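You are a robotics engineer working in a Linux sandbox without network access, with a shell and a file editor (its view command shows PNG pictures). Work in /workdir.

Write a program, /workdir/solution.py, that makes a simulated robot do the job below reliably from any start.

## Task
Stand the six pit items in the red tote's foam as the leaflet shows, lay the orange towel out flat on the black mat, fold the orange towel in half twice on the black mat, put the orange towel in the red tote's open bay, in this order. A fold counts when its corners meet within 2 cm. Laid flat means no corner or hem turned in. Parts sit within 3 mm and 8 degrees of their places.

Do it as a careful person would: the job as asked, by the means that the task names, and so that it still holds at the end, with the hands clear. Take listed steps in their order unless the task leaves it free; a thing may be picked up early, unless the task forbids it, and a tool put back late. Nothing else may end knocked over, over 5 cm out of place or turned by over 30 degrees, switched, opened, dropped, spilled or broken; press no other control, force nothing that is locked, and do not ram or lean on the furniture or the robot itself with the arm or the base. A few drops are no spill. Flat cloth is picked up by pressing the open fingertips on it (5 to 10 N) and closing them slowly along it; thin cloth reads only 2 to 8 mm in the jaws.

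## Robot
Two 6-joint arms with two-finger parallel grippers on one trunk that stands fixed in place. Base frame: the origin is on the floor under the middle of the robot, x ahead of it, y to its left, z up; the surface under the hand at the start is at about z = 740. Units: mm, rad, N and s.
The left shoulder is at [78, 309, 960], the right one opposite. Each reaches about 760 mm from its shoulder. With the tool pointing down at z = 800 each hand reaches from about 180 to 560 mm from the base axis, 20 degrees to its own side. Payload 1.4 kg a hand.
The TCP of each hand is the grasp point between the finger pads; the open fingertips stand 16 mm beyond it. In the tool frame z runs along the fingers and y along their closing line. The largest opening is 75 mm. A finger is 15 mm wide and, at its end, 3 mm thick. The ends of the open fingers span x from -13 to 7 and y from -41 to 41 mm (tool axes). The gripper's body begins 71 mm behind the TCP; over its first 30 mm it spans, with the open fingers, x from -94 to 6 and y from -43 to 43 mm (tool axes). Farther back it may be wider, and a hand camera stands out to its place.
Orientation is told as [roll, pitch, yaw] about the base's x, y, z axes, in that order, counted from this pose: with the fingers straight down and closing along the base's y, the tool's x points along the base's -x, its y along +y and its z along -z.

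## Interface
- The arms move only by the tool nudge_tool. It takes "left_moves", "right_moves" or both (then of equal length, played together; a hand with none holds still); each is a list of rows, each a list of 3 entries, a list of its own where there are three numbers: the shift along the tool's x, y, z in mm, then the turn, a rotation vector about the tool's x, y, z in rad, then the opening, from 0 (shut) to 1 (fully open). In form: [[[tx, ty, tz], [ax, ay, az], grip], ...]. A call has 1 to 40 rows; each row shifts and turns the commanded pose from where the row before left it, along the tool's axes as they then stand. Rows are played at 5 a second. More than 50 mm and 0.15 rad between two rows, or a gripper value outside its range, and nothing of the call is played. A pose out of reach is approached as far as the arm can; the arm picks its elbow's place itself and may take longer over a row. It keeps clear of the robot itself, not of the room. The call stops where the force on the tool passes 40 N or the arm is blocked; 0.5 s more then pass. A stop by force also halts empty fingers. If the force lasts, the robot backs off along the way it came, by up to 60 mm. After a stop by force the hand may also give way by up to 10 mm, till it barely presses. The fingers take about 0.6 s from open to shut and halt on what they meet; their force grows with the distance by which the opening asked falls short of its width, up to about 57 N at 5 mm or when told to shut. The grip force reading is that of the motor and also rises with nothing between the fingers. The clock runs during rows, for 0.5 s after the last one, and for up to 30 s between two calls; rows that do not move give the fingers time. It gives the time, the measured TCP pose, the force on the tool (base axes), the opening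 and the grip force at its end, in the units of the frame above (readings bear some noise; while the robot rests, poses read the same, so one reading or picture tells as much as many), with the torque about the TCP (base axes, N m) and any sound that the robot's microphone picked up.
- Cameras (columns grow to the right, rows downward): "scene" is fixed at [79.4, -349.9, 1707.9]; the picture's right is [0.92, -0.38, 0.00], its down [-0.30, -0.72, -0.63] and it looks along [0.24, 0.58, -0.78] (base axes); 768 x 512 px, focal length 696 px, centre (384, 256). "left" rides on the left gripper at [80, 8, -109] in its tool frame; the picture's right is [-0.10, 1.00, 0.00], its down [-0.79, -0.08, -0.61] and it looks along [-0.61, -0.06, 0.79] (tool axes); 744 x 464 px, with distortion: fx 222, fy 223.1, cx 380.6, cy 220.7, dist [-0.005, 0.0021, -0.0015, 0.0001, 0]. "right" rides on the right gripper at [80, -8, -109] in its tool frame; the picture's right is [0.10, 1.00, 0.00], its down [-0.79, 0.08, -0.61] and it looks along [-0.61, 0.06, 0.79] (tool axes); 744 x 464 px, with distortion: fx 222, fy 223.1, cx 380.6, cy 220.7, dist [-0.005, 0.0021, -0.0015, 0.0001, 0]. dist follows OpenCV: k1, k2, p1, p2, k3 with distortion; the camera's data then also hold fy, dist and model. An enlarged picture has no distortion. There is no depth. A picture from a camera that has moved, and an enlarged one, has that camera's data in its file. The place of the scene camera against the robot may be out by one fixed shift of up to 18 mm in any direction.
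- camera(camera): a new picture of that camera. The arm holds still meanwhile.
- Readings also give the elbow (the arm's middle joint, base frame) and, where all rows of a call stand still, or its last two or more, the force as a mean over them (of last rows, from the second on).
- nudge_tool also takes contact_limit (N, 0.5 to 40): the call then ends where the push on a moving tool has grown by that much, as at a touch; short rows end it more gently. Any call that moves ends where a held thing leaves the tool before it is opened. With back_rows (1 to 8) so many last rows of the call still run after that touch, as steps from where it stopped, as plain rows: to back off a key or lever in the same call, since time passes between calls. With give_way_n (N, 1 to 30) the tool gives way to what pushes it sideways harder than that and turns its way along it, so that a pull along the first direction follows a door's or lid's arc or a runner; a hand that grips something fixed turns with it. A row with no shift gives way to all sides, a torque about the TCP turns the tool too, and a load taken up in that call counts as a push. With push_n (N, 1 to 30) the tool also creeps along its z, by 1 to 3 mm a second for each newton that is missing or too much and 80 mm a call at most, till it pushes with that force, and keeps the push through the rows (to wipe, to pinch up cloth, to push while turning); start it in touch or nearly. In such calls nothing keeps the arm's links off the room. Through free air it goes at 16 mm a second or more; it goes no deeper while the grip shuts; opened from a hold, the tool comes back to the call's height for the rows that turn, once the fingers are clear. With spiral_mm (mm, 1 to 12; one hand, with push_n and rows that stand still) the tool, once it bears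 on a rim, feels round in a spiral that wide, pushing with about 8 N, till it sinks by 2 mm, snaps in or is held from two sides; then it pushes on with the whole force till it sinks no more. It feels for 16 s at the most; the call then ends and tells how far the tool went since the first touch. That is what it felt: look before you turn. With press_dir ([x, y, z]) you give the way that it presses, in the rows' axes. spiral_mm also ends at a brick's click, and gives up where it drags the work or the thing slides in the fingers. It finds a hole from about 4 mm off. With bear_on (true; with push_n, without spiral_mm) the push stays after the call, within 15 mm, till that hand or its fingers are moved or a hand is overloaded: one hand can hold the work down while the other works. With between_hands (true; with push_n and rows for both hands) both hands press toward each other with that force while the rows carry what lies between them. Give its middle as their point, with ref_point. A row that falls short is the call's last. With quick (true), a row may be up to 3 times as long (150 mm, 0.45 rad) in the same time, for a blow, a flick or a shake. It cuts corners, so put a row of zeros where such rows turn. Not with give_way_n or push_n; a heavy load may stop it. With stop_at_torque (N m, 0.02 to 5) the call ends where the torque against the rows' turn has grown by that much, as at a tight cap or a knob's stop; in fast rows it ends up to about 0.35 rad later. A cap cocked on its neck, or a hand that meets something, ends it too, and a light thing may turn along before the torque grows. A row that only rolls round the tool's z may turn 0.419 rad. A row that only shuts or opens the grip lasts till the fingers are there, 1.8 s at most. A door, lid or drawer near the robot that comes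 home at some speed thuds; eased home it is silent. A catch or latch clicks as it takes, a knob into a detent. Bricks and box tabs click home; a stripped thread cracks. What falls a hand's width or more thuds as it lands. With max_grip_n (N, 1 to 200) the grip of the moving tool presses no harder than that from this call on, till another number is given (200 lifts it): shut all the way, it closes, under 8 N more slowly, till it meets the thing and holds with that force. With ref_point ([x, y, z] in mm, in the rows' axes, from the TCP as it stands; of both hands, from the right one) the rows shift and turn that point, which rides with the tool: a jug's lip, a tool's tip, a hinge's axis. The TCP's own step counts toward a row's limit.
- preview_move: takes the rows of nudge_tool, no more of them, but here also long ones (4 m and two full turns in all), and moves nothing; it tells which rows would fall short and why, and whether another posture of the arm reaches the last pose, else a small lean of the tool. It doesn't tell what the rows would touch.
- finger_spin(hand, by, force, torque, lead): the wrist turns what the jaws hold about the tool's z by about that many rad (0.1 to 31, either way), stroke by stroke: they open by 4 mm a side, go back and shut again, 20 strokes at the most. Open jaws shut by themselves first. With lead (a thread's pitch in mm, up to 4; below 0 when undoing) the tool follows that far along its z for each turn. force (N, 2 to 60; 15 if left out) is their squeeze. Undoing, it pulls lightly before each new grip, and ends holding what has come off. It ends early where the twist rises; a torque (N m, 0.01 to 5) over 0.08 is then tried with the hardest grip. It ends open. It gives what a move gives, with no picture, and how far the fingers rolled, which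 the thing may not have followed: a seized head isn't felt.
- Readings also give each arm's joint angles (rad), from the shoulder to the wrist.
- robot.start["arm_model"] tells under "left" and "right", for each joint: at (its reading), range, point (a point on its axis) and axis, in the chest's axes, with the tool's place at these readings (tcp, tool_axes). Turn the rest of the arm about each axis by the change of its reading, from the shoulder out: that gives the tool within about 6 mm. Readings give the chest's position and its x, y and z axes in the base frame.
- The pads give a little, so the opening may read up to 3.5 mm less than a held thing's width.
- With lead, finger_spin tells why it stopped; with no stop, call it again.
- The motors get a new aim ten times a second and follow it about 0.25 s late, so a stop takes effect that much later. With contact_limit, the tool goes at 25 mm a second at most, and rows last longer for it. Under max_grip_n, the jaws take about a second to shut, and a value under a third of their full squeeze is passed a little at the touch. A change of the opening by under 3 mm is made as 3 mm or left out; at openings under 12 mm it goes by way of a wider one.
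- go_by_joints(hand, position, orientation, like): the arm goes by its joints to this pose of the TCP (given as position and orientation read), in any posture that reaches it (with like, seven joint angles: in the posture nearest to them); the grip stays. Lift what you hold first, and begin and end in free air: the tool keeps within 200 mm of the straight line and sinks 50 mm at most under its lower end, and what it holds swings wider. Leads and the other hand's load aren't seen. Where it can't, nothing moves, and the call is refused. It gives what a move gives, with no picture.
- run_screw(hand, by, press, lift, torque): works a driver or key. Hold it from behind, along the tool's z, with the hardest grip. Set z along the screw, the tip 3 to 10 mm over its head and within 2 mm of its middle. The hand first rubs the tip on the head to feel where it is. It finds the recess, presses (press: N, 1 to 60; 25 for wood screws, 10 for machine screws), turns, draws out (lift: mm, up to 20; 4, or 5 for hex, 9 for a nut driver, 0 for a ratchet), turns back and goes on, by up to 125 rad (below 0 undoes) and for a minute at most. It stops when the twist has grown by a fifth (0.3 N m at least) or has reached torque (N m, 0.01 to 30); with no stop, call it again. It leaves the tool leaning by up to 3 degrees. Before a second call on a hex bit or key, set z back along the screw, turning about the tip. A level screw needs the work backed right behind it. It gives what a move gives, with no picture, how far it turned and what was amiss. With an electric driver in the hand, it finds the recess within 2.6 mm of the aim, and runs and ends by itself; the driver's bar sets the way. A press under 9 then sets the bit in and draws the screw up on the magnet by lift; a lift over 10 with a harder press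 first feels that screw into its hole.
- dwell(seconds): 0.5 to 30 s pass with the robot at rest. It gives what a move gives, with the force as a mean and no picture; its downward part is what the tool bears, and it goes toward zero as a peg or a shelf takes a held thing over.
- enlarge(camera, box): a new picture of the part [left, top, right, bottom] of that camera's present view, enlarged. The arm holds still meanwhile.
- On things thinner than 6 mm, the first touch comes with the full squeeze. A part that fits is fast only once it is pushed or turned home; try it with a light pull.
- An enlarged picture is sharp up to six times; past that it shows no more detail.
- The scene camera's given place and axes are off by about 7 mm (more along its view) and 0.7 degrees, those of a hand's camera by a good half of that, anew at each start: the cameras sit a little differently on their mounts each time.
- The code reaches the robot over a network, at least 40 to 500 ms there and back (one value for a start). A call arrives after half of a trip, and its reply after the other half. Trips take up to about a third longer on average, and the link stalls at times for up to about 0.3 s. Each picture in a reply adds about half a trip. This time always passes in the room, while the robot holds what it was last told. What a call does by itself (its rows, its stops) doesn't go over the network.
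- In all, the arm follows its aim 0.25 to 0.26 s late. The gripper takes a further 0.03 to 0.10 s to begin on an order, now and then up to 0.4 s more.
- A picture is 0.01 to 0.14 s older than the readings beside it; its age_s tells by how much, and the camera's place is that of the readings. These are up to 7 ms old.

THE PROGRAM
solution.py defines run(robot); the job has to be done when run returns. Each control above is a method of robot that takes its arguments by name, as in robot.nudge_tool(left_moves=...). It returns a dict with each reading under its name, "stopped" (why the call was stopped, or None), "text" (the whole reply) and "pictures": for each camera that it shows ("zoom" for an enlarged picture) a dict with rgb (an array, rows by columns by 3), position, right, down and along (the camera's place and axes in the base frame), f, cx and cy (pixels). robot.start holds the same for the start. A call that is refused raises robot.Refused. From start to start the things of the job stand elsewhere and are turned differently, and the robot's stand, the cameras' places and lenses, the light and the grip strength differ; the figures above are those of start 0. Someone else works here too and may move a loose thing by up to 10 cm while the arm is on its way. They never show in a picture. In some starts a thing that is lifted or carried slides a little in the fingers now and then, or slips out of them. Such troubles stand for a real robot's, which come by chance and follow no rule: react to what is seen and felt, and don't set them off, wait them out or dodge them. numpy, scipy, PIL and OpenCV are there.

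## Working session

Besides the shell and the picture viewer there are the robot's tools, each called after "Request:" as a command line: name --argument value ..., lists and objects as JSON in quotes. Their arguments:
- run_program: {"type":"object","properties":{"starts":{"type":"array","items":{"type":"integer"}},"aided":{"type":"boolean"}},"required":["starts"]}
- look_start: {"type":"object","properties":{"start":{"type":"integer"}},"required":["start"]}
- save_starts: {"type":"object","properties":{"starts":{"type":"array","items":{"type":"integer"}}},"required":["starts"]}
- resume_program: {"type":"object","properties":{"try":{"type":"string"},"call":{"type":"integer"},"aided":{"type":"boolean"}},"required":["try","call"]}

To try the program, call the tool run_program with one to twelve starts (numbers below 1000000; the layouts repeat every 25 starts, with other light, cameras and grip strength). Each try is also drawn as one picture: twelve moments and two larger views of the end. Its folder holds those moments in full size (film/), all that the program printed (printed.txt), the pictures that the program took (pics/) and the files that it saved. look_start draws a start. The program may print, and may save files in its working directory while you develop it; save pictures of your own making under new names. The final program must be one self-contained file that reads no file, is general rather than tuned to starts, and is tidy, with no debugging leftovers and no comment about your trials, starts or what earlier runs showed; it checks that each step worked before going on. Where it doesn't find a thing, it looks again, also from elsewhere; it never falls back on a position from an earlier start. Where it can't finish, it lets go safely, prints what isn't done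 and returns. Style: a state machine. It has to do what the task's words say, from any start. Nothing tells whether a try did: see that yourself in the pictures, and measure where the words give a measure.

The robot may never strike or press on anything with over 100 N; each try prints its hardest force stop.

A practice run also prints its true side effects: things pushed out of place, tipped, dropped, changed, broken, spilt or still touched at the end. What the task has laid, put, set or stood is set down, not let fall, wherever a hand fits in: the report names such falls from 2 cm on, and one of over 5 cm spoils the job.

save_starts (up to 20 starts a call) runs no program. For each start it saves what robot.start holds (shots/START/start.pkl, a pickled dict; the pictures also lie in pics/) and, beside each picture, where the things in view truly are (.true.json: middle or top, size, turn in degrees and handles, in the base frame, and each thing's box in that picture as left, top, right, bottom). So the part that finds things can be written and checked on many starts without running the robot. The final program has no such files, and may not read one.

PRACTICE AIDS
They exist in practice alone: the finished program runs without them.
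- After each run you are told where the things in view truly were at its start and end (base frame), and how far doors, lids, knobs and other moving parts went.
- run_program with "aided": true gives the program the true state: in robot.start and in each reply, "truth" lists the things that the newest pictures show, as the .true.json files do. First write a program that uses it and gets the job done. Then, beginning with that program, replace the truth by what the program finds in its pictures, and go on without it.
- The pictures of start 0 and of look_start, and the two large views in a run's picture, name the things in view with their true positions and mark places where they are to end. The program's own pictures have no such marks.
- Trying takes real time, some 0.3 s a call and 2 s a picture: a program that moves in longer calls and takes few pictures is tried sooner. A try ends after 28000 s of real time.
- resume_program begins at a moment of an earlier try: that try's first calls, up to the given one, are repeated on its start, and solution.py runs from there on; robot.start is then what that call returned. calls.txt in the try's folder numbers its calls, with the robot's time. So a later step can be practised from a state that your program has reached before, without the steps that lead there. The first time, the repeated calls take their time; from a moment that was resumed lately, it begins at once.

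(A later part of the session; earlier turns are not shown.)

Request:
run_program --starts '[3,10,9,18,15]' --aided true

```text
start 3: the program ran to its end; ended at 958 s after 495 calls; force stops 0; side effects: none; picture: runs/065_start3/film.png
truly, at the start (base frame, mm): yellow oil bottle middle [509.0, 101.0, 781.0], turned -39.0 degrees; blue cleaner bottle middle [441.0, 123.0, 778.0], turned 15.0 degrees; clear wheel tube middle [567.0, 47.0, 766.0], turned -61.0 degrees; green battery tin middle [308.0, 168.0, 759.0], turned 118.0 degrees; purple step gauge middle [334.0, -5.0, 756.0], turned 116.0 degrees; pink grease pot middle [354.0, 104.0, 759.0], turned -4.0 degrees; orange towel middle [467.0, 226.0, 769.0], its own corners [[385.0, 270.0, 745.0], [477.0, 152.0, 745.0], [413.0, 222.0, 804.0], [565.0, 315.0, 745.0]], 21% lying open; black mat top [435.0, 160.0, 742.0], turned -90.0 degrees; red tote's open bay top [471.0, -230.0, 744.0], turned -90.0 degrees; red tote middle [425.0, -230.0, 754.0], turned -90.0 degrees; second window handle middle [194.0, 579.0, 1277.0], turned to 0.0 degrees (shut 0.0, open 90.0)
truly, at the end (base frame, mm): yellow oil bottle middle [319.0, -133.0, 753.0], turned 15.0 degrees; blue cleaner bottle middle [335.0, -264.0, 790.0], turned -32.0 degrees; clear wheel tube middle [343.0, -317.0, 778.0], turned -67.0 degrees; green battery tin middle [356.0, -382.0, 771.0], turned -80.0 degrees; purple step gauge middle [377.0, -263.0, 768.0], turned -80.0 degrees; pink grease pot middle [394.0, -357.0, 771.0], turned -42.0 degrees; orange towel middle [467.0, 226.0, 769.0], its own corners [[385.0, 270.0, 745.0], [477.0, 152.0, 745.0], [413.0, 221.0, 805.0], [565.0, 315.0, 745.0]], 22% lying open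; black mat top [435.0, 160.0, 742.0], turned -90.0 degrees; red tote's open bay top [506.0, -277.0, 744.0], turned -80.0 degrees; red tote middle [460.0, -285.0, 754.0], turned -80.0 degrees; black motor box middle [340.0, -470.0, 758.0], turned 7.0 degrees; shipping label middle [508.0, -505.0, 815.0], turned -90.0 degrees; label feeder middle [546.0, -505.0, 777.0], turned -90.0 degrees; yellow wheel box middle [348.0, -545.0, 755.0], turned -4.0 degrees; second window handle middle [194.0, 579.0, 1277.0], turned to 0.0 degrees (shut 0.0, open 90.0); pit kit leaflet middle [739.0, -164.0, 873.0], turned -87.0 degrees
truly, parts that move: second window handle turns from 0 (shut) to 90 (open) degrees: 0 at the start, 0 to 0 on the way, 0 at the end
Setback: the clear wheel tube does not go into its pocket.
Setback: the left arm fell short (None).
Setback: the yellow oil bottle is not where it was seen.
Setback: the yellow oil bottle is not where it was seen.
Setback: the yellow oil bottle is not where it was seen.
Setback: the yellow oil bottle is not where it was seen.
Setback: the yellow oil bottle is not where it was seen.
Setback: the yellow oil bottle is not where it was seen.
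Setback: the yellow oil bottle is nowhere to be seen.
Setback: the blue cleaner bottle sits badly in the fingers.
Not done: stand the yellow oil bottle in the foam; lay the towel flat; fold the towel; fold the towel again; put the towel in the bay.
real 1127 s

start 10: the program ran to its end; ended at 784 s after 450 calls; force stops 0; side effects: none; picture: runs/065_start10/film.png
truly, at the start (base frame, mm): yellow oil bottle middle [327.0, 294.0, 781.0], turned 131.0 degrees; blue cleaner bottle middle [484.0, 376.0, 778.0], turned 18.0 degrees; clear wheel tube middle [260.0, 295.0, 766.0], turned -177.0 degrees; green battery tin middle [311.0, 379.0, 759.0], turned 169.0 degrees; purple step gauge middle [478.0, 206.0, 756.0], turned 56.0 degrees; pink grease pot middle [434.0, 284.0, 759.0], turned 49.0 degrees; orange towel middle [374.0, 511.0, 767.0], its own corners [[292.0, 547.0, 745.0], [392.0, 441.0, 745.0], [311.0, 493.0, 765.0], [467.0, 610.0, 750.0]], 22% lying open; black mat top [385.0, 410.0, 742.0], turned -90.0 degrees; red tote's open bay top [422.0, 20.0, 744.0], turned -90.0 degrees; red tote middle [375.0, 20.0, 754.0], turned -90.0 degrees; black motor box middle [290.0, -220.0, 758.0], turned 7.0 degrees; shipping label middle [458.0, -255.0, 815.0], turned -90.0 degrees; yellow wheel box middle [298.0, -295.0, 755.0], turned -4.0 degrees; label feeder middle [496.0, -255.0, 777.0], turned -90.0 degrees
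truly, at the end (base frame, mm): yellow oil bottle middle [261.0, 114.0, 793.0], turned 117.0 degrees; blue cleaner bottle middle [261.0, 63.0, 790.0], turned -42.0 degrees; clear wheel tube middle [260.0, 9.0, 778.0], turned 123.0 degrees; green battery tin middle [261.0, -57.0, 771.0], turned 90.0 degrees; purple step gauge middle [302.0, 57.0, 768.0], turned -90.0 degrees; pink grease pot middle [303.0, -38.0, 771.0], turned -11.0 degrees; orange towel middle [381.0, 440.0, 761.0], its own corners [[348.0, 522.0, 748.0], [395.0, 315.0, 745.0], [320.0, 364.0, 763.0], [401.0, 571.0, 745.0]], 31% lying open; black mat top [385.0, 410.0, 742.0], turned -90.0 degrees; red tote's open bay top [427.0, 22.0, 744.0], turned -90.0 degrees; white shell box middle [345.0, -380.0, 774.0], turned 0.0 degrees; yellow wheel box middle [298.0, -295.0, 755.0], turned -4.0 degrees; brown carton left bottom flap middle [295.0, -525.0, 748.0], turned to 0.0 degrees (shut 90.0, open 0.0); black motor box middle [290.0, -220.0, 758.0], turned 7.0 degrees; brown carton front bottom flap middle [291.0, -560.0, 742.0], turned to 0.0 degrees (shut 90.0, open 0.0); brown carton left wall middle [380.0, -525.0, 748.0], turned to 2.0 degrees (shut 90.0, open 0.0); shipping label middle [458.0, -255.0, 815.0], turned -90.0 degrees
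truly, parts that move: brown carton left bottom flap turns from 90 (shut) to 0 (open) degrees: 0 at the start, 0 to 0 on the way, 0 at the end; brown carton front bottom flap turns from 90 (shut) to 0 (open) degrees: 0 at the start, 0 to 0 on the way, 0 at the end; brown carton left wall turns from 90 (shut) to 0 (open) degrees: 2 at the start, 2 to 2 on the way, 2 at the end; brown carton left top flap turns from 90 (shut) to 0 (open) degrees: 0 at the start, 0 to 0 on the way, 0 at the end
Setback: the left arm fell short (stopped in row 10 (left hand): the held thing left the tool; the commanded pose is now the measured one).
Setback: the towel shows no corner where one is needed.
Setback: the right arm fell short (None).
Setback: the towel shows no corner where one is needed.
Setback: the towel shows no corner where one is needed.
Setback: the towel shows no corner where one is needed.
Setback: the towel shows no corner where one is needed.
Setback: the left arm fell short (None).
Setback: the right arm fell short (None).
Setback: the left arm fell short (None).
Setback: the towel shows no corner where one is needed.
Setback: the right hand does not reach the towel's corner.
Setback: the right hand does not reach the towel's corner.
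Setback: the right hand does not reach the towel's corner.
Not done: lay the towel flat; fold the towel; fold the towel again; put the towel in the bay.
real 1230 s

start 9: the program ran to its end; ended at 1130 s after 635 calls; force stops 0; side effects: none; picture: runs/065_start9/film.png
truly, at the start (base frame, mm): yellow oil bottle middle [516.0, -78.0, 781.0], turned 30.0 degrees; blue cleaner bottle middle [446.0, -113.0, 778.0], turned -125.0 degrees; clear wheel tube middle [436.0, 63.0, 766.0], turned 22.0 degrees; green battery tin middle [528.0, -18.0, 759.0], turned -42.0 degrees; purple step gauge middle [347.0, -32.0, 756.0], turned -122.0 degrees; pink grease pot middle [405.0, -61.0, 759.0], turned -141.0 degrees; orange towel middle [626.0, 98.0, 767.0], its own corners [[593.0, 181.0, 745.0], [589.0, 35.0, 745.0], [568.0, 129.0, 765.0], [761.0, 102.0, 750.0]], 22% lying open; black mat top [562.0, 18.0, 742.0], turned -135.0 degrees; red tote's open bay top [312.0, -284.0, 744.0], turned -135.0 degrees; red tote middle [279.0, -251.0, 754.0], turned -135.0 degrees
truly, at the end (base frame, mm): yellow oil bottle middle [287.0, -114.0, 793.0], turned 30.0 degrees; blue cleaner bottle middle [252.0, -149.0, 790.0], turned -139.0 degrees; clear wheel tube middle [214.0, -188.0, 778.0], turned -23.0 degrees; green battery tin middle [167.0, -234.0, 771.0], turned 45.0 degrees; purple step gauge middle [276.0, -185.0, 768.0], turned -135.0 degrees; pink grease pot middle [209.0, -252.0, 771.0], turned -125.0 degrees; orange towel middle [537.0, 25.0, 753.0], its own corners [[417.0, -141.0, 748.0], [704.0, 103.0, 750.0], [719.0, 139.0, 747.0], [388.0, -17.0, 745.0]], 45% lying open; black mat top [562.0, 18.0, 742.0], turned -135.0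 degrees; red tote's open bay top [339.0, -297.0, 744.0], turned -135.0 degrees; shipping label middle [144.0, -504.0, 815.0], turned -135.0 degrees; label feeder middle [171.0, -531.0, 777.0], turned -135.0 degrees; red tote middle [306.0, -264.0, 754.0], turned -135.0 degrees; white shell box middle [-25.0, -513.0, 774.0], turned -45.0 degrees
Setback: the left hand does not hold the towel.
Setback: the towel shows no corner where one is needed.
Setback: the left arm fell short (None).
Setback: the towel shows no corner where one is needed.
Not done: lay the towel flat; fold the towel; fold the towel again; put the towel in the bay.
real 2104 s

start 18: the program ran to its end; ended at 478 s after 364 calls; force stops 0; side effects: none; picture: runs/065_start18/film.png
truly, at the start (base frame, mm): yellow oil bottle middle [546.0, 124.0, 781.0], turned -89.0 degrees; blue cleaner bottle middle [463.0, 18.0, 778.0], turned -94.0 degrees; clear wheel tube middle [488.0, 121.0, 766.0], turned 49.0 degrees; green battery tin middle [644.0, -18.0, 759.0], turned 145.0 degrees; purple step gauge middle [416.0, 96.0, 756.0], turned -122.0 degrees; pink grease pot middle [536.0, 44.0, 759.0], turned 158.0 degrees; orange towel middle [472.0, 264.0, 767.0], its own corners [[390.0, 308.0, 745.0], [486.0, 192.0, 745.0], [407.0, 249.0, 768.0], [571.0, 355.0, 749.0]], 22% lying open; black mat top [535.0, 160.0, 742.0], turned -90.0 degrees; red tote's open bay top [571.0, -230.0, 744.0], turned -90.0 degrees; black motor box middle [440.0, -470.0, 758.0], turned 7.0 degrees; yellow wheel box middle [448.0, -545.0, 755.0], turned -4.0 degrees; red tote middle [525.0, -230.0, 754.0], turned -90.0 degrees; white shell box middle [495.0, -630.0, 774.0], turned 0.0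 degrees; shipping label middle [608.0, -505.0, 815.0], turned -90.0 degrees; label feeder middle [646.0, -505.0, 777.0], turned -90.0 degrees
truly, at the end (base frame, mm): yellow oil bottle middle [410.0, -135.0, 793.0], turned -136.0 degrees; blue cleaner bottle middle [410.0, -184.0, 790.0], turned -36.0 degrees; clear wheel tube middle [410.0, -238.0, 778.0], turned 21.0 degrees; green battery tin middle [408.0, -304.0, 771.0], turned 89.0 degrees; purple step gauge middle [452.0, -191.0, 768.0], turned -91.0 degrees; pink grease pot middle [451.0, -287.0, 771.0], turned -150.0 degrees; orange towel middle [472.0, 264.0, 767.0], its own corners [[390.0, 308.0, 745.0], [486.0, 192.0, 745.0], [407.0, 249.0, 768.0], [571.0, 355.0, 749.0]], 22% lying open; black mat top [535.0, 160.0, 742.0], turned -90.0 degrees; red tote's open bay top [576.0, -228.0, 744.0], turned -91.0 degrees; red tote middle [529.0, -228.0, 754.0], turned -91.0 degrees; black motor box middle [440.0, -470.0, 758.0], turned 7.0 degrees; shipping label middle [608.0, -505.0, 815.0], turned -90.0 degrees; yellow wheel box middle [448.0, -545.0, 755.0], turned -4.0 degrees; label feeder middle [646.0, -505.0, 777.0], turned -90.0 degrees; pit kit leaflet middle [884.0, -161.0, 873.0], turned -92.0 degrees; white shell box middle [495.0, -630.0, 774.0], turned 0.0 degrees
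truly, parts that move: second window handle turns from 0 (shut) to 90 (open) degrees: 0 at the start, 0 to 0 on the way, 0 at the end
Setback: the pink grease pot is not where it was seen.
Setback: the yellow oil bottle is not seated.
Setback: the yellow oil bottle is nowhere to be seen.
Setback: the yellow oil bottle is not where it was seen.
Setback: the yellow oil bottle is not where it was seen.
Setback: the yellow oil bottle is not where it was seen.
Setback: the yellow oil bottle is not where it was seen.
Setback: the yellow oil bottle is not where it was seen.
Setback: the fingers met something on their way down to the green battery tin.
Setback: the fingers met something on their way down to the green battery tin.
Setback: the fingers did not close on the green battery tin.
Setback: the right arm fell short (None).
Not done: stand the yellow oil bottle in the foam; lay the towel flat; fold the towel; fold the towel again; put the towel in the bay.
real 646 s

start 15: the program ran to its end; ended at 882 s after 537 calls; force stops 0; side effects: none; picture: runs/065_start15/film.png
truly, at the start (base frame, mm): yellow oil bottle middle [396.0, 13.0, 781.0], turned -159.0 degrees; blue cleaner bottle middle [287.0, 155.0, 778.0], turned 130.0 degrees; clear wheel tube middle [504.0, 9.0, 766.0], turned -54.0 degrees; green battery tin middle [305.0, -3.0, 759.0], turned 90.0 degrees; purple step gauge middle [400.0, 111.0, 756.0], turned -40.0 degrees; pink grease pot middle [321.0, 73.0, 759.0], turned -103.0 degrees; orange towel middle [351.0, 302.0, 768.0], its own corners [[266.0, 341.0, 745.0], [369.0, 232.0, 745.0], [288.0, 283.0, 767.0], [444.0, 395.0, 745.0]], 22% lying open; black mat top [385.0, 210.0, 742.0], turned -90.0 degrees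; red tote's open bay top [421.0, -180.0, 744.0], turned -90.0 degrees; black motor box middle [290.0, -420.0, 758.0], turned 7.0 degrees; shipping label middle [458.0, -455.0, 815.0], turned -90.0 degrees; yellow wheel box middle [298.0, -495.0, 755.0], turned -4.0 degrees; white shell box middle [345.0, -580.0, 774.0], turned 0.0 degrees; label feeder middle [496.0, -455.0, 777.0], turned -90.0 degrees; red tote middle [375.0, -180.0, 754.0], turned -90.0 degrees; brown carton left bottom flap middle [295.0, -725.0, 748.0], turned to 0.0 degrees (shut 90.0, open 0.0)
truly, at the end (base frame, mm): yellow oil bottle middle [253.0, -91.0, 793.0], turned -156.0 degrees; blue cleaner bottle middle [255.0, -141.0, 790.0], turned 100.0 degrees; clear wheel tube middle [257.0, -195.0, 778.0], turned -98.0 degrees; green battery tin middle [260.0, -261.0, 771.0], turned 92.0 degrees; purple step gauge middle [297.0, -146.0, 768.0], turned -88.0 degrees; pink grease pot middle [302.0, -241.0, 771.0], turned -145.0 degrees; orange towel middle [356.0, 199.0, 747.0], its own corners [[244.0, 371.0, 745.0], [218.0, 37.0, 745.0], [444.0, -19.0, 746.0], [512.0, 373.0, 745.0]], 83% lying open; black mat top [385.0, 210.0, 742.0], turned -90.0 degrees; red tote's open bay top [423.0, -176.0, 744.0], turned -88.0 degrees; black motor box middle [290.0, -420.0, 758.0], turned 7.0 degrees; yellow wheel box middle [298.0, -495.0, 755.0], turned -4.0 degrees; shipping label middle [458.0, -455.0, 815.0], turned -90.0 degrees; white shell box middle [345.0, -580.0, 774.0], turned 0.0 degrees; red tote middle [377.0, -178.0, 754.0], turned -88.0 degrees; label feeder middle [496.0, -455.0, 777.0], turned -90.0 degrees; brown carton left bottom flap middle [295.0, -725.0, 748.0], turned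 to 0.0 degrees (shut 90.0, open 0.0)
truly, parts that move: brown carton left bottom flap turns from 90 (shut) to 0 (open) degrees: 0 at the start, 0 to 0 on the way, 0 at the end
Setback: the left arm does not reach.
Setback: the left arm does not reach.
Setback: the left arm does not reach.
Setback: the left arm does not reach.
Setback: the right arm does not reach.
Not done: lay the towel flat; fold the towel; fold the towel again; put the towel in the bay.
real 1539 s
```

```bash
cd /workdir; ls; ls dev src; wc -l src/*.py
```

```text
dev
old
pics
runs
shots
solution.py
src
start0
dev:
L
T
X
__pycache__
base.py
build.py
bundle0.py
crop.py
e1.py
e10.py
e11.py
e12.py
e13.py
e2.py
e3.py
e4.py
e5.py
e6.py
e7.py
e8.py
e9.py
e_.py
ed.py
errm.py
fing.py
full.py
fx.py
geo0.py
harness.py
kin0.py
lib.py
mont.py
off.py
plot.py
room.py
show.py
summ.py
t1.py
t_coarse.py
t_col.py
t_find.py
t_flip.py
t_heap.py
t_hull.py
t_item.py
t_or.py
t_plan.py
t_shape.py
t_shape2.py
t_sp.py
trk.pkl
trk0.py
trk2.pkl
ttrace.py
tw.py

src:
00_head.py
10_arm.py
20_picture.py
25_station.py
30_rig.py
35_finding.py
40_items.py
45_cloth.py
50_towel.py
55_folding.py
90_main.py
    19 src/00_head.py
   173 src/10_arm.py
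   178 src/20_picture.py
   290 src/25_station.py
   436 src/30_rig.py
   218 src/35_finding.py
   403 src/40_items.py
   344 src/45_cloth.py
   145 src/50_towel.py
   161 src/55_folding.py
    62 src/90_main.py
  2429 total
```

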